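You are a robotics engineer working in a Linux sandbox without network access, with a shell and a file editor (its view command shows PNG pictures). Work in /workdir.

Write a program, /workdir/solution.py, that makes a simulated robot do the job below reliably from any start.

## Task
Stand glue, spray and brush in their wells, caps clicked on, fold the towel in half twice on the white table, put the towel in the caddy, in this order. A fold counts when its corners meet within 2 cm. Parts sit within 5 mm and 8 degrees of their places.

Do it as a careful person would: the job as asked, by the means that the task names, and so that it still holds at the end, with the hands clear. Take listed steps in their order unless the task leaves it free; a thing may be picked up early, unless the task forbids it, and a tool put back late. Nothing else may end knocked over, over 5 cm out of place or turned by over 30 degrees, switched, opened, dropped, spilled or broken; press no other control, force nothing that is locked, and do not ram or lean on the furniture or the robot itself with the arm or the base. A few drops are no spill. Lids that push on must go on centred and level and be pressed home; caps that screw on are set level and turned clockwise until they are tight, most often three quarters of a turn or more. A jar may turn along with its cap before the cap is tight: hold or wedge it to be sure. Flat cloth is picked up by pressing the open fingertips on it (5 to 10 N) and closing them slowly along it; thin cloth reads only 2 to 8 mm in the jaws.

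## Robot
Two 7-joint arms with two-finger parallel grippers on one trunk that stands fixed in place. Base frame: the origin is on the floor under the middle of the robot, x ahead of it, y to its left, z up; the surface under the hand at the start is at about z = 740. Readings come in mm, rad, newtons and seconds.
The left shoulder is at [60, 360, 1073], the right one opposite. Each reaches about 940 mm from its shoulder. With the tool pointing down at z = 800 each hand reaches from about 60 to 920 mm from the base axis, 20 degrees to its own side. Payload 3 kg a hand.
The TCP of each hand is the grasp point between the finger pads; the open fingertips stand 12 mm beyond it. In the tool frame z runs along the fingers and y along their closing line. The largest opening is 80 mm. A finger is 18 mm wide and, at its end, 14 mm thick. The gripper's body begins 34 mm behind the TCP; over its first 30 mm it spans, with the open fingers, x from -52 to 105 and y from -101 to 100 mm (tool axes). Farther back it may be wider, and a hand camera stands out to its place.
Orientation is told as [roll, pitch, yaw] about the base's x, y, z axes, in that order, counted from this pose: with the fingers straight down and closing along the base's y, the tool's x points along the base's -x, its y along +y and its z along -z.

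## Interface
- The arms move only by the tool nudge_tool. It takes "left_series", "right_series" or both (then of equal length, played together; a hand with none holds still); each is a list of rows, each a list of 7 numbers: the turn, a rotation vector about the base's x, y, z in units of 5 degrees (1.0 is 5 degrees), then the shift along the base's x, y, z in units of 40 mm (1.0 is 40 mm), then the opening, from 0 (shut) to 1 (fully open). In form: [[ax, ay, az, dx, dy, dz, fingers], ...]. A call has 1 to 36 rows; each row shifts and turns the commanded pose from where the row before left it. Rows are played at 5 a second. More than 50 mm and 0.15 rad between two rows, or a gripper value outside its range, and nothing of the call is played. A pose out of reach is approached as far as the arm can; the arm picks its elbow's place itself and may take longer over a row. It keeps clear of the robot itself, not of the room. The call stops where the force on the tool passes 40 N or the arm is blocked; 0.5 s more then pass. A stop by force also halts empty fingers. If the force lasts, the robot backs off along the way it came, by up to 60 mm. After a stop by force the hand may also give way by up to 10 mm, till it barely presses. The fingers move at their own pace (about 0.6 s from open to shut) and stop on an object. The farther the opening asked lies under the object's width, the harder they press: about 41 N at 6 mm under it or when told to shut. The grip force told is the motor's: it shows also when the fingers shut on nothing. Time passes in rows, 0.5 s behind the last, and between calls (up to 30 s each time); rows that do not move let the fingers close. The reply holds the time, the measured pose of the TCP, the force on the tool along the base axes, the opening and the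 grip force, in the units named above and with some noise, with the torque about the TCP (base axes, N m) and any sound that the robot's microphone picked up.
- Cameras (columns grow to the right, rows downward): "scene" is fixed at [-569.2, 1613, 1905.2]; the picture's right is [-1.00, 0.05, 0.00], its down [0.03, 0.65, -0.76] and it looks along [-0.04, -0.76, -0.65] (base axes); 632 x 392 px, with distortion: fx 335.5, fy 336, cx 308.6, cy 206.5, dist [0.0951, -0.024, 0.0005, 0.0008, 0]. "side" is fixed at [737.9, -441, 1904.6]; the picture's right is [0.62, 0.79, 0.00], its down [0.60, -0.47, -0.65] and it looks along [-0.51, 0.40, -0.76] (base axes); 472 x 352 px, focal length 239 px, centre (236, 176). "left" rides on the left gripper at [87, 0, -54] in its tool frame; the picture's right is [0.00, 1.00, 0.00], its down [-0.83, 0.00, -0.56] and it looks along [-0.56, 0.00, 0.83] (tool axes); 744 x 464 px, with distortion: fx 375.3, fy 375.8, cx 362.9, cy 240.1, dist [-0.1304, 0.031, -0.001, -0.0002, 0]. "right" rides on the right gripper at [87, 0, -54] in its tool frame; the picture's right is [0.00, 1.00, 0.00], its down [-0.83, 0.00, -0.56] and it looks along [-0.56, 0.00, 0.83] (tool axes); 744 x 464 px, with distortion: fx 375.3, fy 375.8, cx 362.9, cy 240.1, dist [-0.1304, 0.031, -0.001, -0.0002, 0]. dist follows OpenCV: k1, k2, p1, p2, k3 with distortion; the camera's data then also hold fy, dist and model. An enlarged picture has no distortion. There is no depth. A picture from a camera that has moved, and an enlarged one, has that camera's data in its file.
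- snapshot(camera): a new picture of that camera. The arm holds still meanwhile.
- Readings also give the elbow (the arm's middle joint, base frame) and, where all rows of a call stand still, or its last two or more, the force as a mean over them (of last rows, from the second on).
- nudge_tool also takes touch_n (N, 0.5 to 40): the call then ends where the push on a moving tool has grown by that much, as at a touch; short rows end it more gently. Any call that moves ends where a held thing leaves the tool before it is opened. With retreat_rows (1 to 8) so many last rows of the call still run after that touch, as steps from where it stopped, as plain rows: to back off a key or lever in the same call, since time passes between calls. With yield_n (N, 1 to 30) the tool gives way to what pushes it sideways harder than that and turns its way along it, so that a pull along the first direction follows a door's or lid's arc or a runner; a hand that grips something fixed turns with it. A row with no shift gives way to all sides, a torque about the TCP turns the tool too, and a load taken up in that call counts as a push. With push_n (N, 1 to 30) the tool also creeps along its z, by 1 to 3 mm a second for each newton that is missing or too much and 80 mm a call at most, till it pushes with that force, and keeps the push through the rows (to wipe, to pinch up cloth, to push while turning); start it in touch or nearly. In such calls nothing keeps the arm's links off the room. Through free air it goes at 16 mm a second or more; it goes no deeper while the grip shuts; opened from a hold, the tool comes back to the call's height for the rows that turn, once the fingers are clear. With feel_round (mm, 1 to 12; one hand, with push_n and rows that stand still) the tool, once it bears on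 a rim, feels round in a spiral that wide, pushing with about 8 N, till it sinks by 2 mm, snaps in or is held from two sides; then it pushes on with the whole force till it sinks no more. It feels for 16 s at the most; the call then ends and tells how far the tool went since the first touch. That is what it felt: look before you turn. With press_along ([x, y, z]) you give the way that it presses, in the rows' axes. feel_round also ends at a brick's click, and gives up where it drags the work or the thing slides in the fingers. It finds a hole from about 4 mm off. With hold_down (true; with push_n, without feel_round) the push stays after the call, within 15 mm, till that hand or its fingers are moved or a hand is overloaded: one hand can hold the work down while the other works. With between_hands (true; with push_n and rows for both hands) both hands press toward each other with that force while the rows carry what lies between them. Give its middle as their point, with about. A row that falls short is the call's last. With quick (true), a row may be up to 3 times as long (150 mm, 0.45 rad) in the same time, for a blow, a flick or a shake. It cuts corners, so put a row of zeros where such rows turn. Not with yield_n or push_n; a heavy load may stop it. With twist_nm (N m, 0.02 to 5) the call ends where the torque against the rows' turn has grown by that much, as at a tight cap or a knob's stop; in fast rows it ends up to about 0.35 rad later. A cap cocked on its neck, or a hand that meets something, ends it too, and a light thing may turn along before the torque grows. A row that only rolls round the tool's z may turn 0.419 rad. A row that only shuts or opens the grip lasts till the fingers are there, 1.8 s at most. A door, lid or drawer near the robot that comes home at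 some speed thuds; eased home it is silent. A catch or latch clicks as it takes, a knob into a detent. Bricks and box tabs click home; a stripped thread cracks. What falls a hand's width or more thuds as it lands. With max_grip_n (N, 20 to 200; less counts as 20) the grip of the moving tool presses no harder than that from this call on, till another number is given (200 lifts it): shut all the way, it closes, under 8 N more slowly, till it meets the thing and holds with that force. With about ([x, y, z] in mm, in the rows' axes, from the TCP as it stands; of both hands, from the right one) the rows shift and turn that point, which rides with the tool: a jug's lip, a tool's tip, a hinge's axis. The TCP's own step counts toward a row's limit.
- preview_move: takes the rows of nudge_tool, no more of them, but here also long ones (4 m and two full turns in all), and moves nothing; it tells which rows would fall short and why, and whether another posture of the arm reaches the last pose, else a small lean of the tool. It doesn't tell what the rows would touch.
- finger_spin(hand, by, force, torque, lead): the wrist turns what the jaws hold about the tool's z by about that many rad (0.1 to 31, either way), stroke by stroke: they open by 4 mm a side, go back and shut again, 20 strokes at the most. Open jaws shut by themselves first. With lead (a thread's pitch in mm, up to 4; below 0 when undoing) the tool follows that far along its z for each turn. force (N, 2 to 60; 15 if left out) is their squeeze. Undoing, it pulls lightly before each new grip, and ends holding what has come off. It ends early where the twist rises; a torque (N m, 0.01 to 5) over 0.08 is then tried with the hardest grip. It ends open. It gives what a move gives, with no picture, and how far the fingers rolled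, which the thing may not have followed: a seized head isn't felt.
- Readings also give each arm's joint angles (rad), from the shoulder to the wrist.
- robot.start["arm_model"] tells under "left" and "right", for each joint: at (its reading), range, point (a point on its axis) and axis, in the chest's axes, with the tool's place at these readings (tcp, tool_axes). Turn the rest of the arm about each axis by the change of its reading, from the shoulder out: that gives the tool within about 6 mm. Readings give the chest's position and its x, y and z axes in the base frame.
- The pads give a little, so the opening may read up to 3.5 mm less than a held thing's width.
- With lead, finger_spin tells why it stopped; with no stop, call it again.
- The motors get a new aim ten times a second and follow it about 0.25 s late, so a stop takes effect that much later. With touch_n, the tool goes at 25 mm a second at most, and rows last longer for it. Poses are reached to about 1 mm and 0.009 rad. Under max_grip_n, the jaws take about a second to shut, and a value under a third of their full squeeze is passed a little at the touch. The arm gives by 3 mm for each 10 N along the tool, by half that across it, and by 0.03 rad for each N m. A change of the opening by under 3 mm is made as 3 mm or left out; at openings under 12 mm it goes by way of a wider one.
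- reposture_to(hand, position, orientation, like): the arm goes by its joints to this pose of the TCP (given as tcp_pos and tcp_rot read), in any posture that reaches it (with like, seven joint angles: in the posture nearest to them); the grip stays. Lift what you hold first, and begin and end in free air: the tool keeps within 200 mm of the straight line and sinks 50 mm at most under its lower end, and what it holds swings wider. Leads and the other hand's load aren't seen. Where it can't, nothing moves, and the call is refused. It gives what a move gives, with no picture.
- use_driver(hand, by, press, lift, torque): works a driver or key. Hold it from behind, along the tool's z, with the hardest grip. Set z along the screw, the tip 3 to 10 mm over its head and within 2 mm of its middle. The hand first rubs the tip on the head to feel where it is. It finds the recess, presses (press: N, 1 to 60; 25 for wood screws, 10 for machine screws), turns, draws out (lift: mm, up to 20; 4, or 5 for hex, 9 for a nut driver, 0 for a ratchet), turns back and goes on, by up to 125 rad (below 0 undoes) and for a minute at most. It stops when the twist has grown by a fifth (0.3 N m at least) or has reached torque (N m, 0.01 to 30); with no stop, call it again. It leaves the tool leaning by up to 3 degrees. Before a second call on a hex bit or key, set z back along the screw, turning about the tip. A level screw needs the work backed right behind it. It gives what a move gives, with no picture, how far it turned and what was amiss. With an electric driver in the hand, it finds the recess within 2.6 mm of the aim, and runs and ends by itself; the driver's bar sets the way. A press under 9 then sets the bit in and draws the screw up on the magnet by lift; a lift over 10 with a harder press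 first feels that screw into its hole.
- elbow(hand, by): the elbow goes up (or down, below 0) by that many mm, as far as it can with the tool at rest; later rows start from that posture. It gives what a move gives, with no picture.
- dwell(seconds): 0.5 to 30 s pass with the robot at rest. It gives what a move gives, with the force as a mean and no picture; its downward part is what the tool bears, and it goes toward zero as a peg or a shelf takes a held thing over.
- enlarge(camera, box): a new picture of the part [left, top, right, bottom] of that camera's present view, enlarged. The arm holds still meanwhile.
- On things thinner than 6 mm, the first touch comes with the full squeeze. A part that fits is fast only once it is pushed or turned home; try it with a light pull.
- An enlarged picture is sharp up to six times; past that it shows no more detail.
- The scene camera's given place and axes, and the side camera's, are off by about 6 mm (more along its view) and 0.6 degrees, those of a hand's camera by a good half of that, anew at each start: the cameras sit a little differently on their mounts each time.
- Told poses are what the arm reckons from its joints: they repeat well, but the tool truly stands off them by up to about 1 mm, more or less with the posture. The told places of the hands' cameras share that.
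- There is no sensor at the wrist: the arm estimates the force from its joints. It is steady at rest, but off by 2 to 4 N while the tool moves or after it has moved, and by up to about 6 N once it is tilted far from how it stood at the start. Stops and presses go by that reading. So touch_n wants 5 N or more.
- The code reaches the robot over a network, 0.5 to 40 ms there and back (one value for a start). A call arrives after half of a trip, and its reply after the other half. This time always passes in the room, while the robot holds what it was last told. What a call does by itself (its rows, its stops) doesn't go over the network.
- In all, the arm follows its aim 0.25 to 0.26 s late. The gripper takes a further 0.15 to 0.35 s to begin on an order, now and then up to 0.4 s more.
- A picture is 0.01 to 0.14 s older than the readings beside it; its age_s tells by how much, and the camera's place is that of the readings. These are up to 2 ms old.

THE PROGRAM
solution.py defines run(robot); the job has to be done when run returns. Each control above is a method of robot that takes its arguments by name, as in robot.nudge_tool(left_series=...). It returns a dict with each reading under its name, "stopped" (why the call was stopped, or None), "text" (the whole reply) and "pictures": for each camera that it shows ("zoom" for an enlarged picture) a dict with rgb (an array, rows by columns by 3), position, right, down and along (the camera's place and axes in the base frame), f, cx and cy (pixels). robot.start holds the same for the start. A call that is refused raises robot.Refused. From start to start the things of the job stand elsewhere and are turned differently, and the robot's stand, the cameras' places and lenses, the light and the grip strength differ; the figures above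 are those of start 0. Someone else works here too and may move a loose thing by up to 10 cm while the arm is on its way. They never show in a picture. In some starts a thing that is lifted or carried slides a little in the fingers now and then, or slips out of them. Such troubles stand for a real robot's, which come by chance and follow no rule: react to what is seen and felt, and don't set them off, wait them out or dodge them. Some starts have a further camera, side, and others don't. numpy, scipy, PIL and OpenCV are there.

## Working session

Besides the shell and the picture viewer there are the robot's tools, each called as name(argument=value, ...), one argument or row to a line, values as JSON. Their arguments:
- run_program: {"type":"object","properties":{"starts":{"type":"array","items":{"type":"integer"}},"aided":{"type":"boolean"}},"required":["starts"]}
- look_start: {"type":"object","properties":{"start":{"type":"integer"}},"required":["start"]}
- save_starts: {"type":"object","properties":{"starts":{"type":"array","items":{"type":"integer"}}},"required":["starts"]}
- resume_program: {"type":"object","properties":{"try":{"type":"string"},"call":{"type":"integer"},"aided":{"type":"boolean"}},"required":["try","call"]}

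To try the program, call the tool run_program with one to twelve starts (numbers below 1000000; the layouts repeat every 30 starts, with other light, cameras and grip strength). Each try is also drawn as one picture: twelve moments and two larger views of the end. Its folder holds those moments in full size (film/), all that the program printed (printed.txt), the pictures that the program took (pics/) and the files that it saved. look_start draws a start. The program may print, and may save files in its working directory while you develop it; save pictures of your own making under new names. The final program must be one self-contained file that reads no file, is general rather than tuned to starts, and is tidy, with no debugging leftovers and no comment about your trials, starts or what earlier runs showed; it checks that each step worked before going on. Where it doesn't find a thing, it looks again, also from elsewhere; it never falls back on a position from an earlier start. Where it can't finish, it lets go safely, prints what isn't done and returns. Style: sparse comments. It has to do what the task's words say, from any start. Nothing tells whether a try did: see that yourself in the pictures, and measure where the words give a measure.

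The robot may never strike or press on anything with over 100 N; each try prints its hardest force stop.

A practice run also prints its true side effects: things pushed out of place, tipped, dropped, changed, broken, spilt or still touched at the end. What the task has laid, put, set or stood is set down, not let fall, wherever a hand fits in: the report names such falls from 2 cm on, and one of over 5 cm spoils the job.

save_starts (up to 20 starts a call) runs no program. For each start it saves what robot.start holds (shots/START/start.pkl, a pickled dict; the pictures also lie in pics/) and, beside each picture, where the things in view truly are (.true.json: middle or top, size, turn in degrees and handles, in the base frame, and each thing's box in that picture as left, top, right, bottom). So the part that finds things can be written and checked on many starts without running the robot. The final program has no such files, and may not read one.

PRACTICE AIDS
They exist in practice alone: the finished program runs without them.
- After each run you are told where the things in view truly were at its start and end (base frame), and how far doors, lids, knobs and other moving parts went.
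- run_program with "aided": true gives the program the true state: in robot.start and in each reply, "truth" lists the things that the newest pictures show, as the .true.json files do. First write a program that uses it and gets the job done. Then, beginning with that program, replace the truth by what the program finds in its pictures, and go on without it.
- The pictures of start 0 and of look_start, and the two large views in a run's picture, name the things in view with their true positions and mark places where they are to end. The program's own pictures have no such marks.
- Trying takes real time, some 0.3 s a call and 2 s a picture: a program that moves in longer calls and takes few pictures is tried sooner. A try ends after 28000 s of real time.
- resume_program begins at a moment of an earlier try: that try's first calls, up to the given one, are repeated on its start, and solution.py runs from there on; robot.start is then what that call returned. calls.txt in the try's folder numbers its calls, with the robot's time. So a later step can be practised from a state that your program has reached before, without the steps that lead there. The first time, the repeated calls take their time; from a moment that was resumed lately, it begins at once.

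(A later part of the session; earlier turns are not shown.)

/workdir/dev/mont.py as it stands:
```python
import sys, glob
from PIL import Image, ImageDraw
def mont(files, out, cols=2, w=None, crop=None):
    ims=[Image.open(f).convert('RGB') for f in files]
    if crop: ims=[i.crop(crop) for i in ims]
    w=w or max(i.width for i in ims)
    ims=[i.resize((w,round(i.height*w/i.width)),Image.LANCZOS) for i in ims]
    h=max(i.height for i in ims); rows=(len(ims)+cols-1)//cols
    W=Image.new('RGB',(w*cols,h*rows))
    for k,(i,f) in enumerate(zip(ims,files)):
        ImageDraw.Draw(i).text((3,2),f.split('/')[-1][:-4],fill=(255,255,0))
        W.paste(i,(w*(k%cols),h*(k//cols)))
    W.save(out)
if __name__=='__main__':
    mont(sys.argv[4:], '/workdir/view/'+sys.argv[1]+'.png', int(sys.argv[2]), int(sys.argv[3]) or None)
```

```bash
cd /workdir; d=$(ls -d runs/* | tail -1); cut -c1-420 $d/printed.txt | head -40;  cd $d/pics; python3 /workdir/dev/mont.py a 3 560 $(ls *.png | grep -v ^000)
```

```text
1 nudge_tool wall 1.3 t 1.6 stop None []
    left [448.9, 300.2, 1000.5] [-0.004, -0.004, 0.0] [0.6, -0.5, 0.2] 80.1 0.0
    right [519.7, -155.9, 930.9] [0.005, 0.597, 0.002] [2.9, -0.3, 0.5] 80.1 0.0
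2 snapshot wall 1.0 t None stop None ['right']
   TOWEL {'name': 'towel', 'centre': [480.0, -156.0, 765.0], 'corners': [[407.0, -207.0, 741.0], [498.0, -250.0, 758.0], [510.0, -47.0, 748.0], [465.0, -49.0, 741.0]], 'top_z': 810.0, 'own_corners': [[434.0, -187.0, 760.0], [498.0, -250.0, 758.0], [407.0, -207.0, 741.0], [508.0, -67.0, 741.0]], 'lies_open': 0.18}
3 nudge_tool wall 1.9 t 3.3 stop None []
    left [449.7, 300.5, 1000.2] [-0.002, 0.0, 0.0] [0.4, -0.4, 0.1] 80.1 0.2
    right [500.4, -70.7, 798.6] [-0.007, -0.002, 0.0] [2.5, 1.0, -1.3] 40.0 0.0
4 snapshot wall 1.0 t None stop None ['right']
   TOWEL {'name': 'towel', 'centre': [480.0, -154.0, 764.0], 'corners': [[407.0, -205.0, 741.0], [498.0, -250.0, 758.0], [509.0, -43.0, 745.0], [464.0, -46.0, 741.0]], 'top_z': 809.0, 'own_corners': [[434.0, -186.0, 760.0], [498.0, -250.0, 758.0], [407.0, -205.0, 741.0], [507.0, -63.0, 741.0]], 'lies_open': 0.19}
5 nudge_tool wall 2.5 t 4.1 stop None []
    left [449.7, 300.0, 1000.5] [-0.002, -0.001, 0.0] [-0.3, -0.5, -1.0] 80.1 0.1
    right [500.6, -72.8, 765.9] [0.004, -0.005, -0.002] [2.3, 0.7, 0.2] 40.0 0.1
6 nudge_tool wall 3.9 t 5.6 stop stopped in row 5 (right hand): the force on the tool changed by as much as was asked; the commanded pose now lies on the row's line, as far along as the tool got []
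    left [449.7, 300.1, 1000.4] [-0.002, -0.001, 0.0] [0.0, -0.8, -0.7] 80.1 0.1
    right [500.5, -72.9, 756.7] [0.0, 0.002, -0.002] [2.8, 1.7, 2.6] 40.0 0.0
7 nudge_tool wall 16.0 t 11.3 stop None []
    left [449.8, 300.1, 1000.4] [-0.002, 0.0, 0.0] [0.3, -0.8, -0.6] 80.1 0.1
    right [500.4, -72.8, 756.5] [0.0, 0.003, -0.002] [1.5, 0.0, 2.4] 2.2 40.8
8 snapshot wall 1.2 t None stop None ['right']
   TOWEL {'name': 'towel', 'centre': [482.0, -146.0, 758.0], 'corners': [[430.0, -219.0, 753.0], [491.0, -245.0, 763.0], [524.0, -74.0, 741.0], [467.0, -42.0, 742.0]], 'top_z': 791.0, 'own_corners': [[434.0, -180.0, 762.0], [491.0, -245.0, 763.0], [420.0, -193.0, 742.0], [506.0, -66.0, 740.0]], 'lies_open': 0.19}
9 nudge_tool wall 9.2 t 13.7 stop None []
    left [450.0, 300.1, 1000.2] [-0.002, 0.0, 0.0] [0.6, -1.5, -0.7] 80.1 0.1
    right [499.3, -130.6, 949.0] [-0.002, 0.0, 0.0] [1.5, 0.6, 0.5] 2.2 41.3
10 nudge_tool wall 9.5 t 17.0 stop None []
    left [500.3, 198.8, 1000.6] [0.0, -0.976, -1.569] [0.2, -1.9, 0.5] 80.1 0.1
    right [499.4, -149.9, 1230.7] [0.005, -0.004, -0.002] [1.2, 1.7, 0.6] 2.2 41.5
11 dwell wall 3.8 t 18.6 stop None []
    left [500.2, 198.8, 1000.8] [0.004, -0.975, -1.571] [-0.1, -2.1, 0.6] 80.1 0.1
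    right [499.6, -150.0, 1230.3] [0.005, -0.004, -0.002] [3.0, 0.3, -2.4] 2.2 41.0
12 snapshot wall 1.1 t None stop None ['left']
   TOWEL {'name': 'towel', 'centre': [508.0, -153.0, 1075.0], 'corners': [[422.0, -139.0, 1076.0], [446.0, -197.0, 1023.0], [605.0, -168.0, 963.0], [591.0, -130.0, 961.0]], 'top_z': 1229.0, 'own_corners': [[501.0, -173.0, 925.0], [497.0, -166.0, 907.0], [482.0, -95.0, 1092.0], [533.0, -134.0, 1122.0]], 'lies_open': 0.13}
13 snapshot wall 1.0 t None stop None ['right']
   TOWEL {'name': 'towel', 'centre': [508.0, -152.0, 1075.0], 'corners': [[422.0, -139.0, 1076.0], [446.0, -196.0, 1022.0], [606.0, -168.0, 964.0], [592.0, -131.0, 962.0]], 'top_z': 1229.0, 'own_corners': [[501.0, -172.0, 925.0], [498.0, -165.0, 907.0], [482.0, -95.0, 1092.0], [534.0, -134.0, 1122.0]], 'lies_open': 0.13}
14 nudge_tool wall 5.8 t 21.0 stop None []
    left [500.2, 198.8, 1000.8] [0.004, -0.975, -1.571] [0.1, -2.2, 0.5] 80.1 0.1
    right [499.8, -150.0, 1230.3] [0.0, 0.006, 1.045] [1.2, 0.3, 1.5] 2.2 41.1
15 dwell wall 2.9 t 22.5 stop None []
    left [500.2, 198.8, 1000.7] [0.004, -0.975, -1.571] [0.0, -2.1, 0.5] 80.1 0.0
    right [499.8, -150.0, 1230.7] [0.0, 0.005, 1.052] [1.8, 1.2, -0.5] 2.2 41.3
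```

View /workdir/view/a.png

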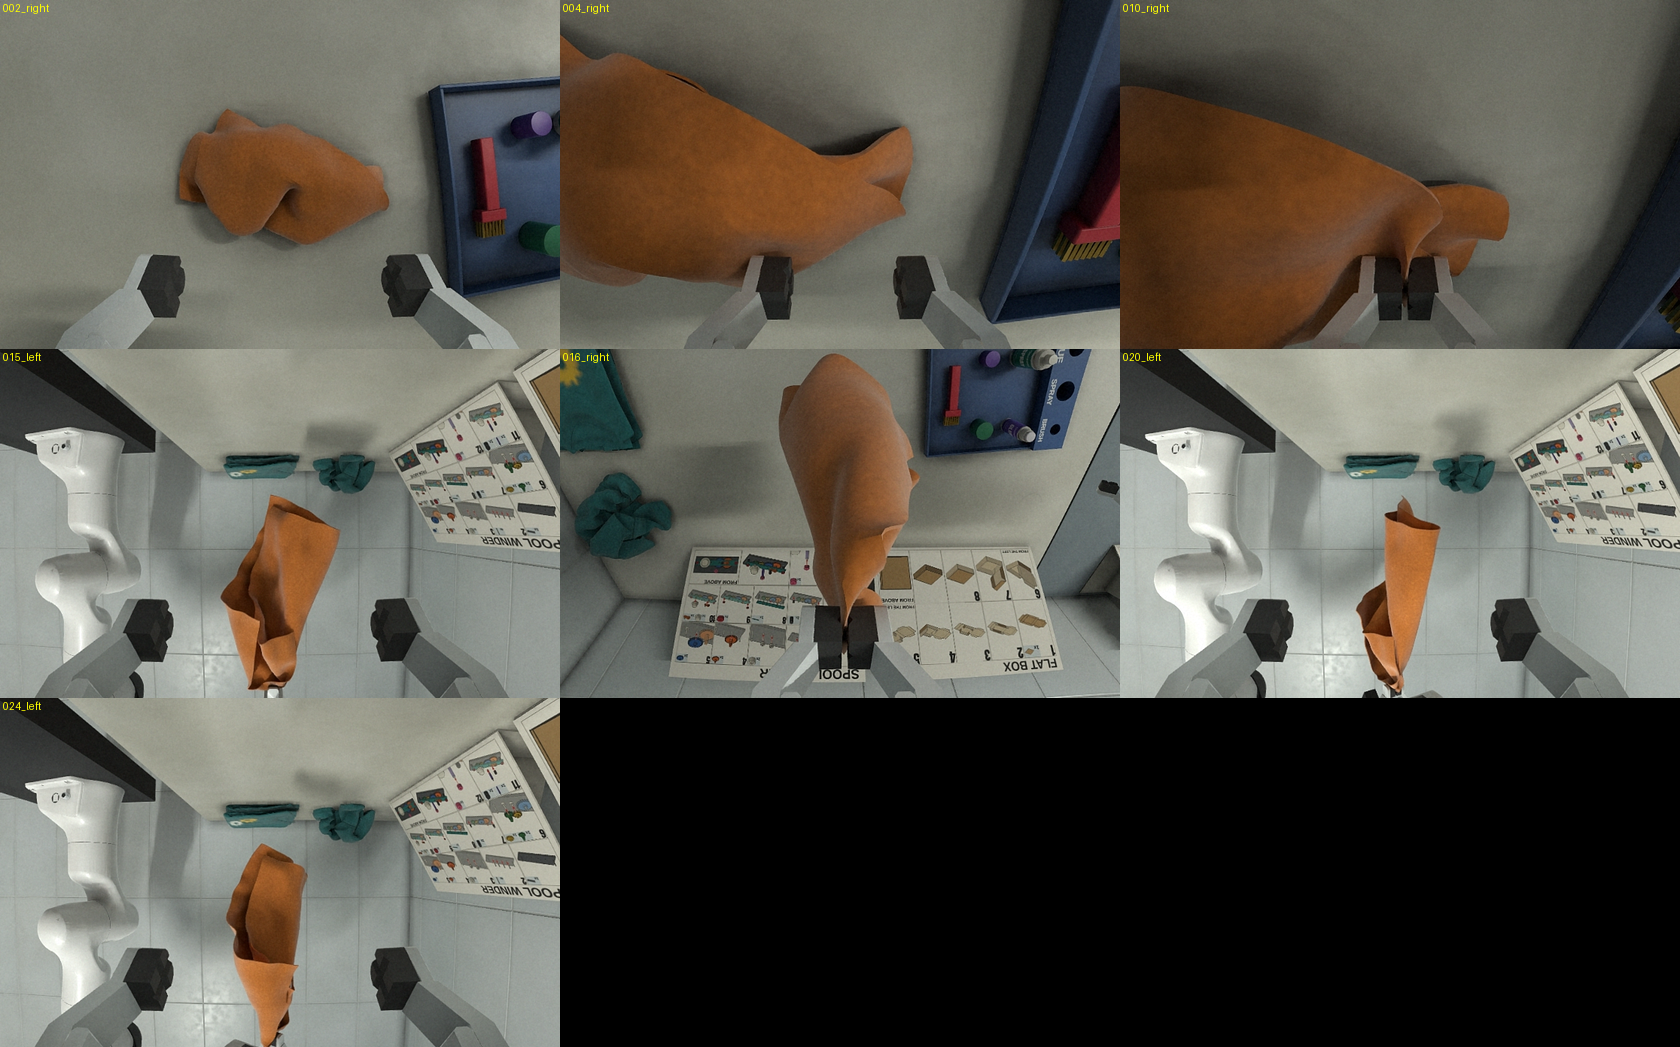

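```bash
cd /workdir; which gcc cc g++ clang tcc; mkdir -p src; cat > src/a_base.py <<'E'
"""Stow glue, spray and brush in the caddy, fold the towel twice and lay it in the tray."""
import itertools
import math

import cv2
import numpy as np
from scipy import ndimage
from scipy.optimize import least_squares
from scipy.spatial.transform import Rotation

HANDS = ("left", "right")
SIDE = {"left": 1.0, "right": -1.0}
OTHER = {"left": "right", "right": "left"}
DOWN = np.diag([-1.0, 1.0, -1.0])
UP = np.array([0.0, 0.0, 1.0])
TABLE = 740.0
TIP = 12.0
FULL = 80.0


class Failed(Exception):
    """A step that could not be brought about."""


# ---------------------------------------------------------------- geometry

def vec(*v):
    return np.array(v, float)


def norm(v):
    return float(np.linalg.norm(v))


def unit(v):
    return np.asarray(v, float) / max(norm(v), 1e-9)


def at(p, z):
    return vec(p[0], p[1], z)


def heading(v):
    return math.degrees(math.atan2(v[1], v[0]))


def toward(degrees):
    return vec(math.cos(math.radians(degrees)), math.sin(math.radians(degrees)), 0)


def wrap(degrees, period=360.0):
    return (degrees + period / 2) % period - period / 2


def turn(axis, degrees):
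    return Rotation.from_rotvec(unit(axis) * degrees, degrees=True).as_matrix()


def tool(yaw=0.0, tilt=0.0, roll=0.0):
    """Tool axes; a positive tilt swings the fingers toward the camera's side."""
    return Rotation.from_euler("xyz", [roll, tilt, yaw], degrees=True).as_matrix() @ DOWN


def twist(a, b):
    return Rotation.from_matrix(b @ a.T).as_rotvec()


# ---------------------------------------------------------------- motion

class Rig:
    """Absolute, straight moves on top of the robot's relative rows."""

    def __init__(self, robot):
        self.robot = robot
        self.read = robot.start
        self.aim = {}
        self.jaw = {h: min(FULL, self.width(h)) for h in HANDS}
        for h in HANDS:
            self.sync(h)

    def pos(self, h):
        return vec(*self.read[h + "_tcp_pos"])

    def axes(self, h):
        return Rotation.from_euler("xyz", self.read[h + "_tcp_rot"]).as_matrix() @ DOWN

    def width(self, h):
        return float(self.read[h + "_gripper_width"])

    def force(self, h):
        return vec(*self.read[h + "_wrist_force"])

    def joints(self, h):
        return vec(*self.read[h + "_joint angles"])

    def sync(self, h):
        self.aim[h] = (self.pos(h), self.axes(h))

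    def call(self, name, **args):
        reply = getattr(self.robot, name)(**args)
        if "left_tcp_pos" in reply:
            self.read = reply
        return reply

    def rows(self, legs, speed, spin):
        """Rows for legs of the form {hand: (position, axes, opening)}; None keeps a value."""
        hands = [h for h in HANDS if any(h in leg for leg in legs)]
        state = {h: (*self.aim[h], self.jaw[h]) for h in hands}
        rows = {h: [] for h in hands}
        for leg in legs:
            count, goal = leg.get("rows", 1), {}
            for h in hands:
                wish = (*leg.get(h, ()), None, None, None)
                goal[h] = tuple(old if new is None else new for old, new in zip(state[h], wish))
                count = max(count, math.ceil(norm(goal[h][0] - state[h][0]) * 5 / leg.get("speed", speed) - 1e-6),
                            math.ceil(norm(twist(state[h][1], goal[h][1])) / spin - 1e-6))
            for h in hands:
                step = [*np.degrees(twist(state[h][1], goal[h][1])) / (5 * count),
                        *(goal[h][0] - state[h][0]) / (40 * count)]
                jaws = np.linspace(state[h][2], goal[h][2], count + 1)[1:] if leg.get("slow") else [goal[h][2]] * count
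                rows[h] += [[*map(float, step), float(np.clip(j / FULL, 0, 1))] for j in jaws]
            state = goal
        return rows

    def play(self, legs, speed=230.0, spin=0.145, **options):
        """Runs the legs; returns why they were stopped, or None."""
        rows = self.rows(legs, speed, spin)
        total = len(next(iter(rows.values())))
        size = math.ceil(total / math.ceil(total / 36))
        for first in range(0, total, size):
            part = {h: r[first:first + size] for h, r in rows.items()}
            reply = self.call("nudge_tool", **{h + "_series": r for h, r in part.items()}, **options)
            for h, r in part.items():
                p, axes = self.aim[h]
                for row in r:
                    p = p + 40 * vec(*row[3:6])
                    axes = Rotation.from_rotvec(5 * vec(*row[:3]), degrees=True).as_matrix() @ axes
                self.aim[h] = (p, axes)
                self.jaw[h] = FULL * (r[0] if reply["stopped"] else r[-1])[6]
                if reply["stopped"] or "push_n" in options or "yield_n" in options:
                    self.sync(h)
            if reply["stopped"]:
                return reply["stopped"]
        return None

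    def move(self, h, p=None, axes=None, jaw=None, **options):
        return self.play([{h: (p, axes, jaw)}], **options)

    def shift(self, h, by, **options):
        return self.move(h, self.aim[h][0] + by, **options)

    def grip(self, h, jaw, **options):
        self.play([{h: (None, None, jaw)}], **options)
        return self.width(h)

    def wait(self, seconds):
        self.call("dwell", seconds=seconds)
E
cat > dev/dbg.py <<'E'

import time as _time, pickle as _pickle
_call = Rig.call
_N = [0]
LAST = {}
def _dbg_call(self, name, **args):
    t = _time.time()
    L = _call(self, name, **args)
    if name != 'preview_move': _N[0] += 1
    if L.get('truth'):
        LAST.update({t_['name'] + ('T' if 'top' in t_ else ''): t_ for t_ in L['truth']})
    s = '#%d %s w%.1f' % (_N[0], name, _time.time() - t)
    if 'time' in L:
        s += ' t%.1f' % L['time']
        for h in HANDS:
            if h + '_series' in args or args.get('hand') == h or name == 'dwell':
                s += ' | %s %s r%s F%s w%.1f g%.0f' % (h[0].upper(), L[h + '_tcp_pos'], np.round(np.degrees(L[h + '_tcp_rot'])).astype(int).tolist(), L[h + '_wrist_force'], L[h + '_gripper_width'], L[h + '_grip_force'])
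        known = ('time', 'left_', 'right_', 'chest', 'left joints allow', 'right joints allow')
        extra = [l for l in L['text'].split('\n') if not l.startswith(known)]
        if extra: s += ' !! ' + ' / '.join(extra)
    elif name == 'preview_move':
        s += ' ' + L['text']
    else:
        s += ' ' + str(args)
    print(s)
    return L
Rig.call = _dbg_call
def corners(rig, cam='scene', fresh=True):
    if fresh: rig.call('snapshot', camera=cam)
    t = LAST.get('towel')
    if t is None: return None
    print('   own', [[int(v) for v in c] for c in t['own_corners']], 'open', t.get('lies_open'), 'top', t.get('top_z'), {k: v for k, v in t.items() if k not in ('own_corners', 'lies_open', 'top_z', 'name', 'corners', 'centre')})
    return np.array(t['own_corners'])
E
cat > dev/e3.py <<'E'
def run(robot):
    g = Rig(robot)
    g.jaw['right'] = 0
    g.play([{'right': (vec(500, -100, 1290), tool(0)), 'left': (vec(500, 100, 1000), tool(-90, -70))}])
    g.wait(0.5)
    c = corners(g, 'left')
    low = c[np.argmin(c[:, 2])]
    R = tool(-90, -70)
    p = low + vec(0, -4, 9)
    g.play([{'left': (p - 70 * R[:, 2], R, 60)}, {'left': (p, R), 'speed': 100}])
    corners(g, 'left')
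    g.grip('left', 0)
    corners(g, 'left')
    g.play([{'left': (vec(500, 50, 1230), tool(-90, -20)), 'right': (vec(500, -150, 1230), tool(0))}])
    g.grip('right', 80)
    g.play([{'left': (vec(500, 50, 1290), tool(0)), 'right': (vec(500, -330, 1100), tool(90, -56))}])
    for yaw in (0, -45, -90, -135, -180):
        g.move('left', None, tool(yaw), spin=0.145)
        g.wait(0.5)
        corners(g, 'right')
E
cat src/a_base.py dev/dbg.py dev/e3.py > solution.py
```

```text
which: no gcc in (/usr/local/sbin:/usr/local/bin:/usr/sbin:/usr/bin:/sbin:/bin)
which: no cc in (/usr/local/sbin:/usr/local/bin:/usr/sbin:/usr/bin:/sbin:/bin)
which: no g++ in (/usr/local/sbin:/usr/local/bin:/usr/sbin:/usr/bin:/sbin:/bin)
which: no clang in (/usr/local/sbin:/usr/local/bin:/usr/sbin:/usr/bin:/sbin:/bin)
which: no tcc in (/usr/local/sbin:/usr/local/bin:/usr/sbin:/usr/bin:/sbin:/bin)
```

resume_program(
  try="runs/005_start0",
  call=13,
  aided=true,
)

```text
start 0: the program ran to its end; ended at 45 s after 25 calls; force stops 0; side effects: none; picture: runs/006_start0/film.png
truly, at the start (base frame, mm): glue stick middle [535.0, 191.0, 786.0], turned 7.0 degrees; bed spray middle [413.0, 177.0, 792.0], turned 7.0 degrees; nozzle brush middle [487.0, 67.0, 752.0], turned 97.0 degrees; glue cap middle [421.0, 117.0, 757.0], turned 7.0 degrees; spray cap middle [542.0, 132.0, 760.0], turned 7.0 degrees; towel middle [480.0, -156.0, 765.0], its own corners [[434.0, -187.0, 760.0], [498.0, -250.0, 758.0], [407.0, -207.0, 741.0], [508.0, -67.0, 741.0]], 18% lying open; white table top [646.0, -183.0, 740.0], turned -90.0 degrees; caddy top [480.0, 129.0, 744.0], turned 7.0 degrees; caddy middle [476.0, 159.0, 756.0], turned 7.0 degrees; box leaflet middle [935.0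, 157.0, 873.0], turned -90.0 degrees; fan carrier middle [636.0, 639.0, 764.0], turned 0.0 degrees
truly, at the end (base frame, mm): glue stick middle [535.0, 191.0, 786.0], turned 7.0 degrees; bed spray middle [413.0, 177.0, 792.0], turned 7.0 degrees; nozzle brush middle [487.0, 67.0, 752.0], turned 97.0 degrees; glue cap middle [421.0, 117.0, 757.0], turned 7.0 degrees; spray cap middle [542.0, 132.0, 760.0], turned 7.0 degrees; towel middle [485.0, -163.0, 758.0], its own corners [[516.0, -174.0, 743.0], [492.0, -177.0, 741.0], [412.0, -110.0, 747.0], [469.0, -90.0, 741.0]], 25% lying open; white table top [646.0, -183.0, 740.0], turned -90.0 degrees; caddy top [480.0, 129.0, 744.0], turned 7.0 degrees
apshot w1.1 {'camera': 'left'}
   own [[492, -139, 987], [504, -140, 965], [486, -45, 1153], [535, -88, 1181]] open 0.13 top 1289.0 {}
#8 nudge_tool w4.7 t26.9 | L [500.2, 50.0, 1228.8] r[0, -20, -89] F[0.8, -0.4, -0.6] w0.0 g30 | R [500.4, -150.0, 1230.2] r[0, 0, 0] F[2.2, 2.3, 0.5] w2.2 g41
#9 nudge_tool w3.4 t28.5 | R [500.4, -150.0, 1230.0] r[0, 0, 0] F[2.2, 2.1, 0.8] w80.1 g0
#10 nudge_tool w5.4 t31.8 | L [500.3, 50.0, 1289.3] r[0, 0, 0] F[0.2, -1.6, -1.8] w0.0 g30 | R [500.7, -329.0, 1100.4] r[-1, -56, 91] F[2.0, -0.6, -0.7] w80.1 g0
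#11 nudge_tool w1.0 t32.6 | L [500.3, 50.1, 1289.1] r[0, 0, 0] F[0.3, -1.6, -1.8] w0.0 g30
#12 dwell w1.3 t33.6 | L [500.3, 50.1, 1289.2] r[0, 0, 0] F[0.2, -1.6, -1.8] w0.0 g30 | R [500.8, -328.6, 1100.5] r[0, -56, 90] F[1.3, -0.5, -0.4] w80.1 g0
#13 snapshot w2.0 {'camera': 'right'}
   own [[516, -174, 743], [492, -177, 741], [412, -110, 747], [469, -90, 741]] open 0.25 top 792.0 {}
#14 nudge_tool w0.9 t35.4 | L [500.4, 49.8, 1288.9] r[0, 0, -45] F[0.4, -1.2, 0.1] w0.0 g30
#15 dwell w0.5 t36.4 | L [500.4, 49.8, 1289.0] r[0, 0, -45] F[0.5, -1.0, 0.3] w0.0 g30 | R [500.7, -328.6, 1100.5] r[0, -56, 90] F[1.4, -0.5, -0.4] w80.1 g0
#16 snapshot w1.0 {'camera': 'right'}
   own [[516, -174, 743], [492, -177, 741], [412, -110, 747], [469, -90, 741]] open 0.25 top 792.0 {}
#17 nudge_tool w1.1 t38.4 | L [500.4, 49.8, 1288.9] r[0, 0, -90] F[-0.1, -0.5, 0.5] w0.0 g30
#18 dwell w0.5 t39.5 | L [500.4, 49.8, 1288.9] r[0, 0, -90] F[-0.1, -0.5, 0.6] w0.0 g31 | R [500.7, -328.6, 1100.5] r[0, -56, 90] F[1.4, -0.4, -0.4] w80.1 g0
#19 snapshot w1.2 {'camera': 'right'}
   own [[516, -174, 743], [492, -177, 741], [412, -110, 747], [469, -90, 741]] open 0.25 top 792.0 {}
#20 nudge_tool w0.9 t41.3 | L [500.2, 49.7, 1288.8] r[0, 0, -135] F[1.1, -1.5, -1.0] w0.0 g30
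#21 dwell w0.5 t42.3 | L [500.2, 49.6, 1288.9] r[0, 0, -135] F[1.3, -1.6, -1.0] w0.0 g30 | R [500.7, -328.6, 1100.5] r[0, -56, 90] F[1.2, -0.4, -0.3] w80.1 g0
#22 snapshot w1.0 {'camera': 'right'}
   own [[516, -174, 743], [492, -177, 741], [412, -110, 747], [469, -90, 741]] open 0.25 top 792.0 {}
#23 nudge_tool w0.9 t44.1 | L [500.1, 49.1, 1288.7] r[0, 0, 180] F[-0.1, -1.1, -1.1] w0.0 g30
#24 dwell w0.5 t45.1 | L [500.1, 49.1, 1288.7] r[0, 0, -180] F[-0.2, -1.1, -1.2] w0.0 g30 | R [500.7, -328.6, 1100.5] r[0, -56, 90] F[1.3, -0.7, -0.5] w80.1 g0
#25 snapshot w1.2 {'camera': 'right'}
   own [[516, -174, 743], [492, -177, 741], [412, -110, 747], [469, -90, 741]] open 0.25 top 792.0 {}
```

```bash
cd /workdir; d=$(ls -d runs/* | tail -1); echo $d; cd $d/pics; python3 /workdir/dev/mont.py a 3 560 $(ls *.png | grep -v ^000 | tail -8)
```

```text
runs/006_start0
```

View /workdir/view/a.png

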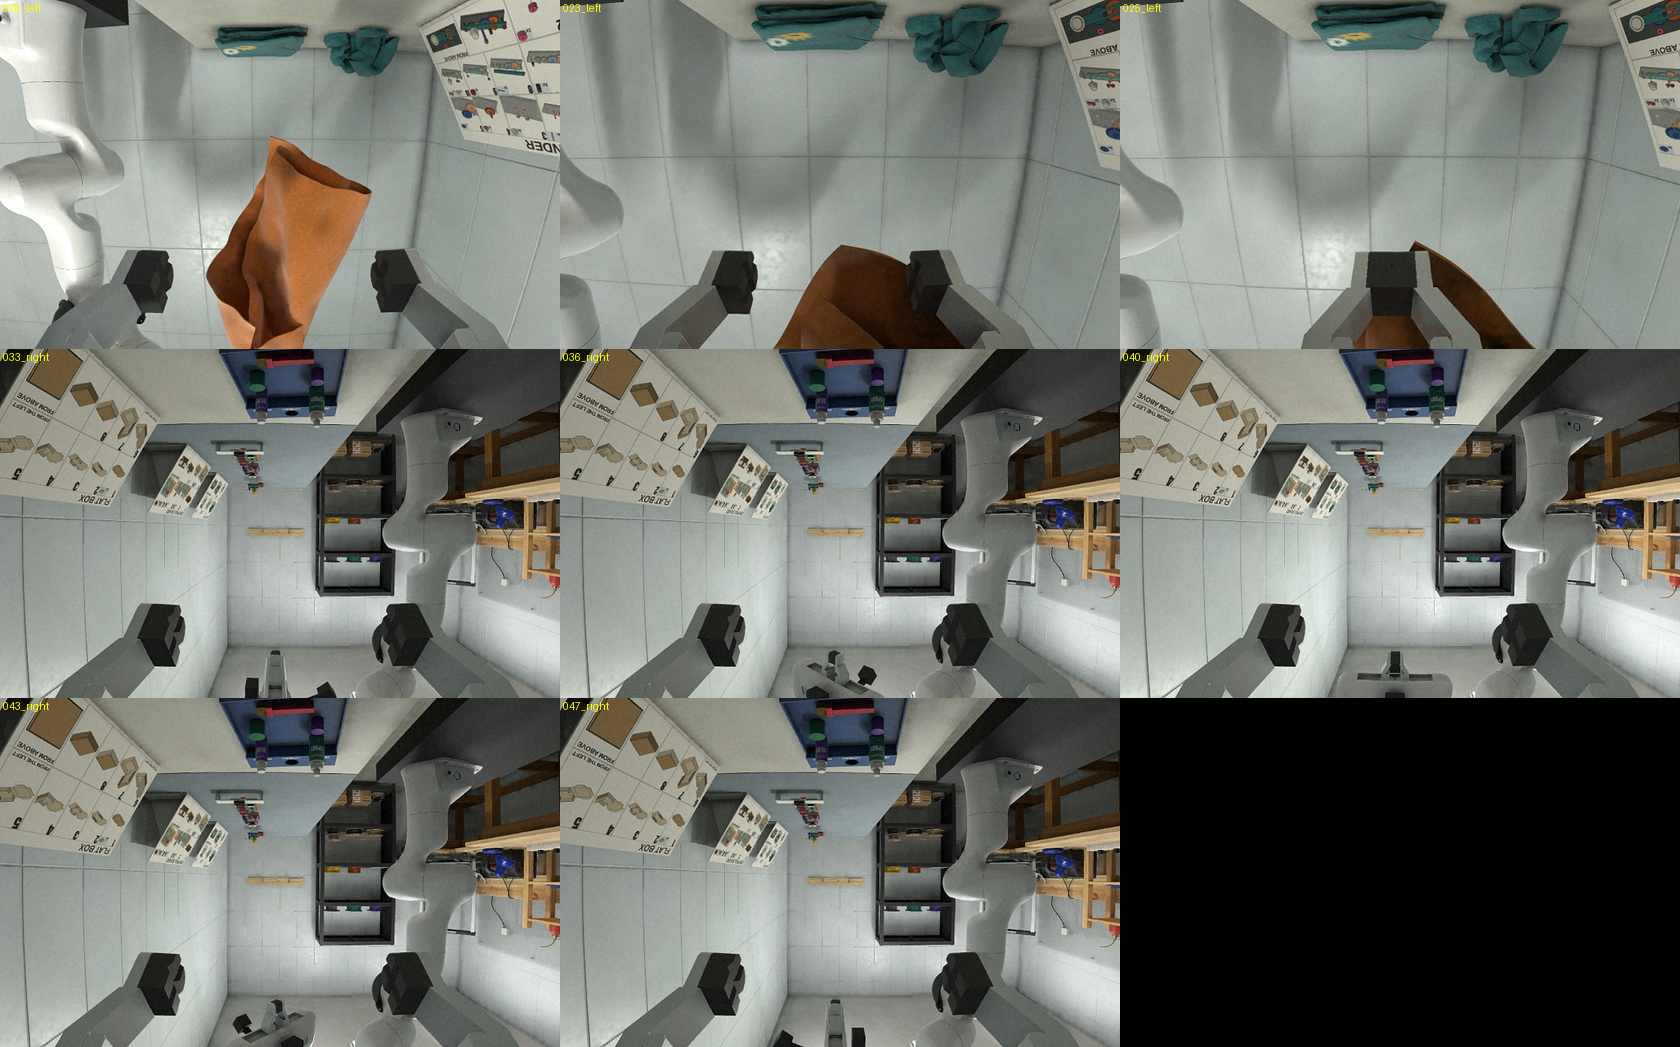

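```bash
cd /workdir; d=$(ls -d runs/* | tail -1); head -12 $d/printed.txt; cat $d/calls.txt | sed -n 12,24p
```

```text
#1 nudge_tool w3.1 t20.0 | L [499.8, 99.5, 999.3] r[-1, -70, -90] F[-1.0, -1.7, 0.1] w80.1 g0 | R [499.8, -100.1, 1290.4] r[0, 0, 0] F[2.1, 0.6, 0.0] w2.2 g41
#2 dwell w2.0 t21.0 | L [500.0, 99.8, 999.3] r[-1, -70, -90] F[-1.0, -1.8, 0.1] w80.1 g0 | R [499.9, -100.2, 1290.2] r[0, 0, 0] F[2.2, 0.5, -0.1] w2.2 g41
#3 snapshot w1.3 {'camera': 'left'}
   own [[503, -121, 985], [496, -122, 968], [481, -47, 1152], [534, -83, 1181]] open 0.13 top 1289.0 {}
#4 nudge_tool w4.5 t23.2 | L [495.7, -126.0, 976.2] r[-1, -70, -90] F[-0.1, -1.3, 0.2] w59.9 g0
#5 snapshot w1.3 {'camera': 'left'}
   own [[489, -137, 986], [499, -143, 968], [488, -44, 1155], [534, -90, 1181]] open 0.14 top 1289.0 {}
#6 nudge_tool w3.3 t24.8 | L [495.5, -126.0, 976.2] r[-1, -70, -90] F[-0.2, -1.3, 0.1] w0.0 g30
#7 snapshot w1.1 {'camera': 'left'}
   own [[492, -139, 987], [504, -140, 965], [486, -45, 1153], [535, -88, 1181]] open 0.13 top 1289.0 {}
#8 nudge_tool w4.7 t26.9 | L [500.2, 50.0, 1228.8] r[0, -20, -89] F[0.8, -0.4, -0.6] w0.0 g30 | R [500.4, -150.0, 1230.2] r[0, 0, 0] F[2.2, 2.3, 0.5] w2.2 g41
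#9 nudge_tool w3.4 t28.5 | R [500.4, -150.0, 1230.0] r[0, 0, 0] F[2.2, 2.1, 0.8] w80.1 g0
12 18.6 s snapshot
13 18.7 s snapshot
14 20.0 s nudge_tool
15 21.0 s dwell
16 21.0 s snapshot
17 23.2 s nudge_tool
18 23.2 s snapshot
19 24.8 s nudge_tool
20 24.8 s snapshot
21 26.9 s nudge_tool
22 28.5 s nudge_tool
23 31.8 s nudge_tool
24 32.6 s nudge_tool
```

```bash
cd /workdir; cat > dev/e4.py <<'E'
def pinch(g, h, p, yaw, jaw=36):
    g.play([{h: (at(p, 800), tool(yaw), jaw)}, {h: (at(p, 762),)}])
    g.move(h, at(p, 745), touch_n=6, speed=20)
    g.play([{h: (None, None, 0), 'rows': 3, 'slow': True}], push_n=7)
    return g.width(h)
def run(robot):
    g = Rig(robot)
    g.jaw['right'] = 0
    g.play([{'right': (vec(720, -220, 1070), tool(0)), 'left': (vec(500, 200, 1100), tool(0, 0))}])
    g.play([{'right': (vec(400, -220, 790),)}, {'right': (vec(340, -220, 770),)}], speed=150)
    g.grip('right', 40)
    g.play([{'right': (vec(340, -220, 850),)}, {'right': (vec(580, -220, 1050), tool(0, 34), 80)}])
    c = corners(g, 'right')
    k = np.argmax(c[:, 0])
    pinch(g, 'right', c[k] + vec(-12, 0, 0), 0)
    corners(g, 'right')
    g.play([{'right': (vec(600, -200, 900),)}, {'right': (vec(520, -200, 1240), tool(0)), 'left': (vec(520, 130, 1080), tool(-90, -56))}])
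    for yaw in (0, 45, 90, 135, 180):
        g.move('right', None, tool(yaw), spin=0.145)
        g.wait(0.5)
        corners(g, 'left')
E
cat src/a_base.py dev/dbg.py dev/e4.py > solution.py
cat > dev/last.sh <<'E'
#!/bin/bash
# usage: last.sh n cols width
cd /workdir; d=$(ls -d runs/* | tail -1); echo $d; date; cd $d/pics; python3 /workdir/dev/mont.py a ${2:-3} ${3:-560} $(ls *.png | grep -v ^000 | tail -${1:-9})
E
chmod +x dev/last.sh
```

```text
(no output)
```

resume_program(
  try="runs/005_start0",
  call=13,
  aided=true,
)

```text
start 0: the program ran to its end; ended at 56 s after 25 calls; force stops 0; side effects: bed towel is still touched; picture: runs/007_start0/film.png
truly, at the start (base frame, mm): glue stick middle [535.0, 191.0, 786.0], turned 7.0 degrees; bed spray middle [413.0, 177.0, 792.0], turned 7.0 degrees; nozzle brush middle [487.0, 67.0, 752.0], turned 97.0 degrees; glue cap middle [421.0, 117.0, 757.0], turned 7.0 degrees; spray cap middle [542.0, 132.0, 760.0], turned 7.0 degrees; towel middle [480.0, -156.0, 765.0], its own corners [[434.0, -187.0, 760.0], [498.0, -250.0, 758.0], [407.0, -207.0, 741.0], [508.0, -67.0, 741.0]], 18% lying open; white table top [646.0, -183.0, 740.0], turned -90.0 degrees; caddy top [480.0, 129.0, 744.0], turned 7.0 degrees; caddy middle [476.0, 159.0, 756.0], turned 7.0 degrees; box leaflet middle [935.0, 157.0, 873.0], turned -90.0 degrees; fan carrier middle [636.0, 639.0, 764.0], turned 0.0 degrees
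truly, at the end (base frame, mm): glue stick middle [535.0, 191.0, 786.0], turned 7.0 degrees; bed spray middle [413.0, 177.0, 792.0], turned 7.0 degrees; nozzle brush middle [487.0, 67.0, 752.0], turned 97.0 degrees; glue cap middle [421.0, 117.0, 757.0], turned 7.0 degrees; spray cap middle [542.0, 132.0, 760.0], turned 7.0 degrees; towel middle [541.0, -198.0, 1086.0], its own corners [[509.0, -205.0, 1096.0], [493.0, -212.0, 1096.0], [524.0, -203.0, 925.0], [584.0, -207.0, 933.0]], 11% lying open; white table top [646.0, -183.0, 740.0], turned -90.0 degrees; caddy top [480.0, 129.0, 744.0], turned 7.0 degrees; caddy middle [476.0, 159.0, 756.0], turned 7.0 degrees
hand): the force on the tool changed by as much as was asked; the commanded pose now lies on the row's line, as far along as the tool got
#8 nudge_tool w4.3 t38.9 | R [582.2, -262.3, 756.8] r[0, 0, 0] F[0.2, 0.5, 6.5] w2.2 g41
#9 snapshot w1.1 {'camera': 'right'}
   own [[593, -265, 741], [593, -253, 740], [376, -175, 741], [371, -132, 748]] open 0.31 top 778.0 {}
#10 nudge_tool w10.3 t42.9 | L [519.8, 130.8, 1080.4] r[0, -56, -90] F[0.6, -0.7, -0.4] w80.1 g0 | R [518.5, -199.6, 1238.5] r[0, 0, 0] F[0.9, 0.4, -0.2] w2.2 g41
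#11 nudge_tool w2.0 t43.6 | R [518.4, -199.5, 1238.5] r[0, 0, 0] F[0.8, 0.4, -0.1] w2.2 g41
#12 dwell w2.1 t44.6 | L [519.7, 130.9, 1080.2] r[0, -56, -90] F[0.5, -0.6, -0.5] w80.1 g0 | R [518.5, -199.5, 1238.4] r[0, 0, 0] F[0.7, 0.4, -0.2] w2.2 g41
#13 snapshot w1.2 {'camera': 'left'}
   own [[526, -190, 1097], [540, -175, 1097], [494, -191, 930], [453, -223, 939]] open 0.11 top 1241.0 {}
#14 nudge_tool w4.6 t46.4 | R [518.3, -200.3, 1238.0] r[0, 0, 45] F[1.5, 0.4, -1.2] w2.2 g41
#15 dwell w2.3 t47.5 | L [519.8, 130.7, 1080.2] r[0, -56, -90] F[0.7, -0.7, -0.5] w80.1 g0 | R [518.6, -199.3, 1237.8] r[0, 0, 45] F[3.1, 0.1, 1.2] w2.2 g41
#16 snapshot w1.1 {'camera': 'left'}
   own [[513, -184, 1096], [510, -165, 1097], [497, -215, 929], [510, -266, 938]] open 0.11 top 1239.0 {}
#17 nudge_tool w6.7 t49.3 | R [518.2, -199.5, 1238.0] r[0, 0, 90] F[2.4, -0.9, 0.0] w2.2 g41
#18 dwell w2.8 t50.3 | L [519.8, 130.7, 1080.2] r[0, -56, -90] F[0.6, -0.7, -0.5] w80.1 g0 | R [518.3, -199.5, 1238.0] r[0, 0, 90] F[2.5, -0.4, 0.3] w2.2 g41
#19 snapshot w1.3 {'camera': 'left'}
   own [[505, -192, 1096], [492, -179, 1095], [515, -218, 927], [553, -258, 936]] open 0.12 top 1239.0 {}
#20 nudge_tool w4.9 t52.1 | R [518.9, -199.7, 1237.7] r[0, 0, 135] F[1.1, 1.6, -1.4] w2.2 g41
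#21 dwell w2.0 t53.1 | L [519.8, 130.7, 1080.2] r[0, -56, -90] F[0.8, -0.7, -0.4] w80.1 g0 | R [518.8, -199.7, 1238.1] r[0, 0, 135] F[2.0, 1.1, 0.5] w2.2 g41
#22 snapshot w1.0 {'camera': 'left'}
   own [[507, -200, 1096], [490, -195, 1095], [520, -210, 925], [569, -245, 933]] open 0.11 top 1239.0 {}
#23 nudge_tool w3.9 t54.9 | R [518.3, -200.4, 1238.3] r[0, 0, 180] F[1.6, 0.2, 0.1] w2.2 g41
#24 dwell w2.4 t55.9 | L [519.8, 130.7, 1080.2] r[0, -56, -90] F[0.6, -0.8, -0.3] w80.1 g0 | R [518.5, -200.2, 1238.1] r[0, 0, 180] F[1.9, -0.1, -0.8] w2.2 g41
#25 snapshot w1.0 {'camera': 'left'}
   own [[509, -205, 1096], [493, -212, 1096], [524, -203, 925], [584, -206, 933]] open 0.11 top 1239.0 {}
```

```bash
cd /workdir; dev/last.sh 7; head -14 $(ls -d runs/* | tail -1)/printed.txt
```

```text
runs/007_start0
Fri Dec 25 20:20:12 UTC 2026
#1 nudge_tool w5.5 t22.0 | L [500.3, 200.5, 1099.4] r[0, 0, 0] F[0.3, -1.8, -1.2] w80.1 g0 | R [719.6, -220.2, 1069.9] r[0, 0, 0] F[1.6, -0.5, -1.1] w2.2 g41
#2 nudge_tool w9.2 t26.1 | R [339.9, -220.5, 768.8] r[0, 0, 0] F[4.2, 0.4, -0.4] w2.2 g41
#3 nudge_tool w10.3 t31.6 | R [340.1, -220.3, 768.8] r[0, 0, 0] F[4.3, 0.3, -0.4] w40.3 g0
#4 nudge_tool w2.9 t34.1 | R [579.9, -219.9, 1049.3] r[0, 34, 1] F[1.5, -3.1, 0.4] w80.1 g0
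#5 snapshot w1.1 {'camera': 'right'}
   own [[593, -262, 743], [591, -248, 741], [376, -175, 741], [371, -132, 748]] open 0.31 top 778.0 {}
#6 nudge_tool w1.7 t36.1 | R [581.5, -261.7, 761.8] r[0, 0, 0] F[1.1, 2.5, 1.5] w36.1 g0
#7 nudge_tool w2.6 t37.3 | R [581.9, -262.0, 757.7] r[0, 0, 0] F[2.1, 0.7, 2.6] w36.1 g0 !! stopped in row 3 (right hand): the force on the tool changed by as much as was asked; the commanded pose now lies on the row's line, as far along as the tool got
#8 nudge_tool w4.3 t38.9 | R [582.2, -262.3, 756.8] r[0, 0, 0] F[0.2, 0.5, 6.5] w2.2 g41
#9 snapshot w1.1 {'camera': 'right'}
   own [[593, -265, 741], [593, -253, 740], [376, -175, 741], [371, -132, 748]] open 0.31 top 778.0 {}
#10 nudge_tool w10.3 t42.9 | L [519.8, 130.8, 1080.4] r[0, -56, -90] F[0.6, -0.7, -0.4] w80.1 g0 | R [518.5, -199.6, 1238.5] r[0, 0, 0] F[0.9, 0.4, -0.2] w2.2 g41
#11 nudge_tool w2.0 t43.6 | R [518.4, -199.5, 1238.5] r[0, 0, 0] F[0.8, 0.4, -0.1] w2.2 g41
#12 dwell w2.1 t44.6 | L [519.7, 130.9, 1080.2] r[0, -56, -90] F[0.5, -0.6, -0.5] w80.1 g0 | R [518.5, -199.5, 1238.4] r[0, 0, 0] F[0.7, 0.4, -0.2] w2.2 g41
```

View /workdir/view/a.png

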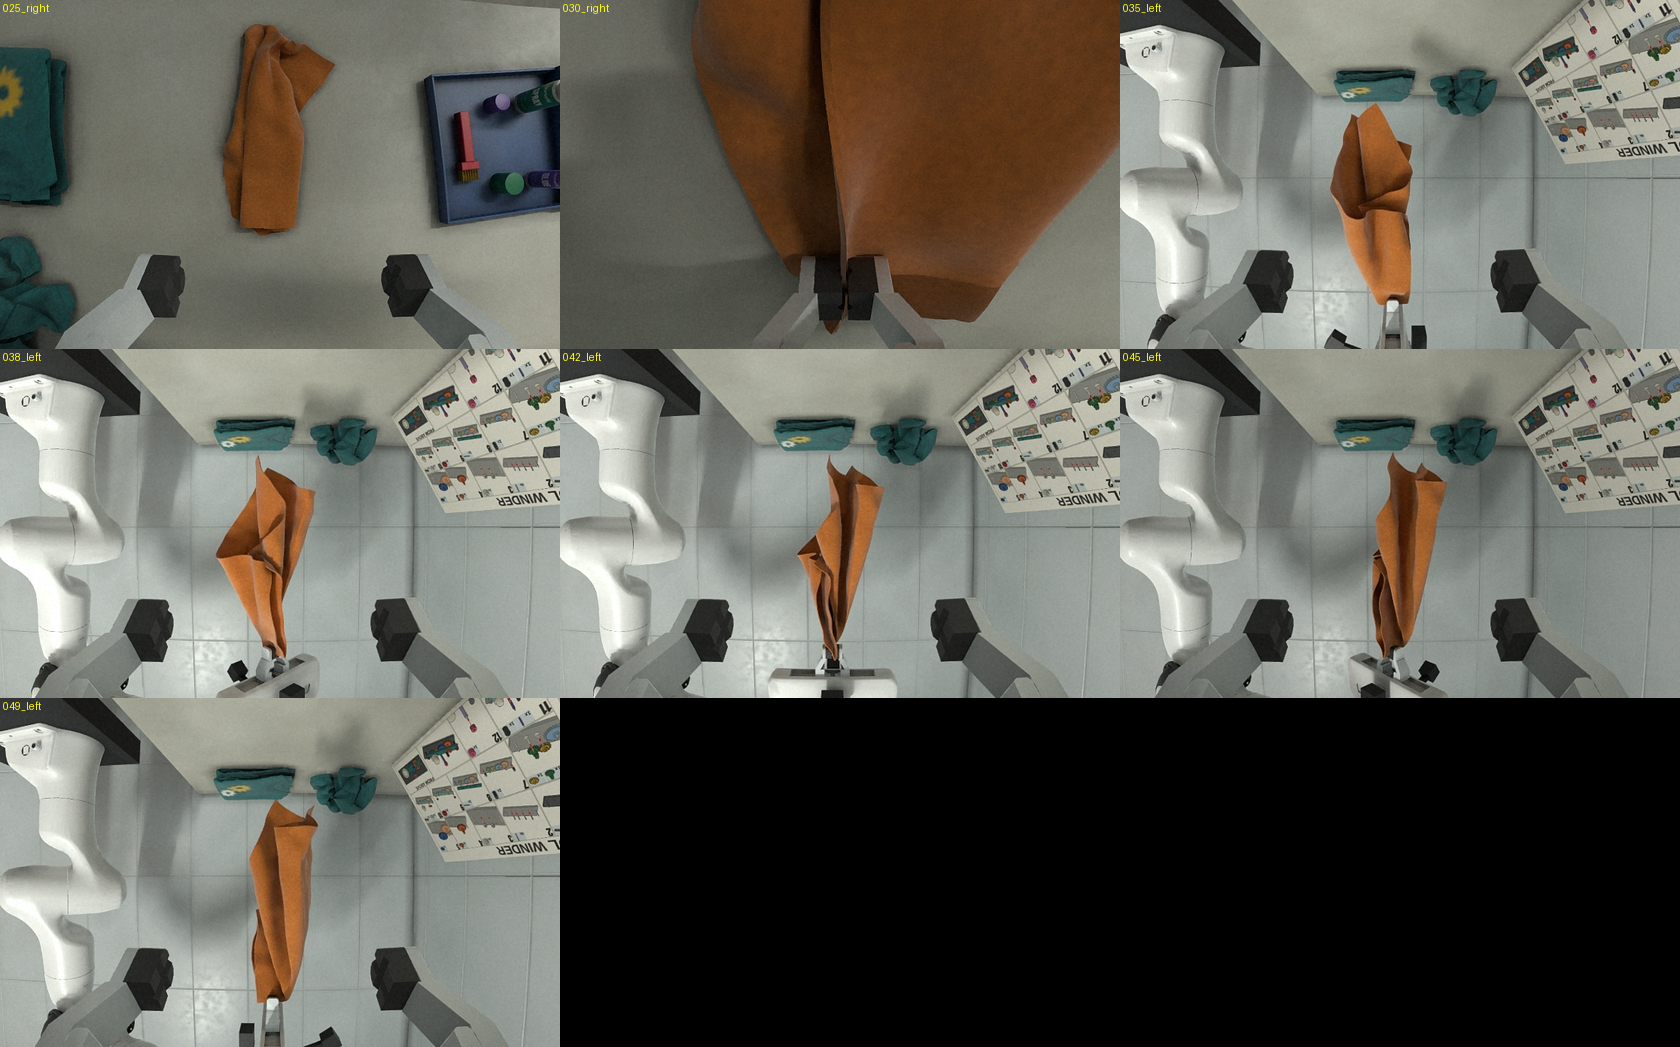

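```bash
cd /workdir; cat > dev/e5.py <<'E'
def run(robot):
    g = Rig(robot)
    g.jaw['right'] = 0
    g.shift('right', vec(0, 0, 50))
    g.wait(1)
    c = corners(g, 'left')
    low = c[np.argmin(c[:, 2])]
    R = tool(-90, -90)
    p = low + vec(0, -2, 10)
    g.play([{'left': (p - 110 * R[:, 2], R, 50)}])
    corners(g, 'left')
    g.play([{'left': (p - vec(0,0,25), R)},{'left': (p, R), 'speed': 100}])
    corners(g, 'left')
    if g.grip('left', 0) < 0.5: return
    corners(g, 'left')
    g.play([{'left': (vec(520, 0, 1200), tool(-90, -45)), 'right': (vec(520, -220, 1200),)}])
    g.grip('right', 80)
    g.play([{'left': (vec(500, 50, 1290), tool(0)), 'right': (vec(500, -330, 1100), tool(90, -56))}])
    for yaw in (0, -45, -90, -135, -180):
        g.move('left', None, tool(yaw), spin=0.145)
        g.wait(0.5)
        corners(g, 'right')
E
cat src/a_base.py dev/dbg.py dev/e5.py > solution.py; grep -n snapshot runs/007_start0/calls.txt
```

```text
2:2 1.6 s snapshot
4:4 3.3 s snapshot
8:8 11.3 s snapshot
12:12 18.6 s snapshot
13:13 18.7 s snapshot
18:18 34.2 s snapshot
22:22 38.9 s snapshot
26:26 44.7 s snapshot
29:29 47.5 s snapshot
32:32 50.3 s snapshot
35:35 53.1 s snapshot
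38:38 56.0 s snapshot
```

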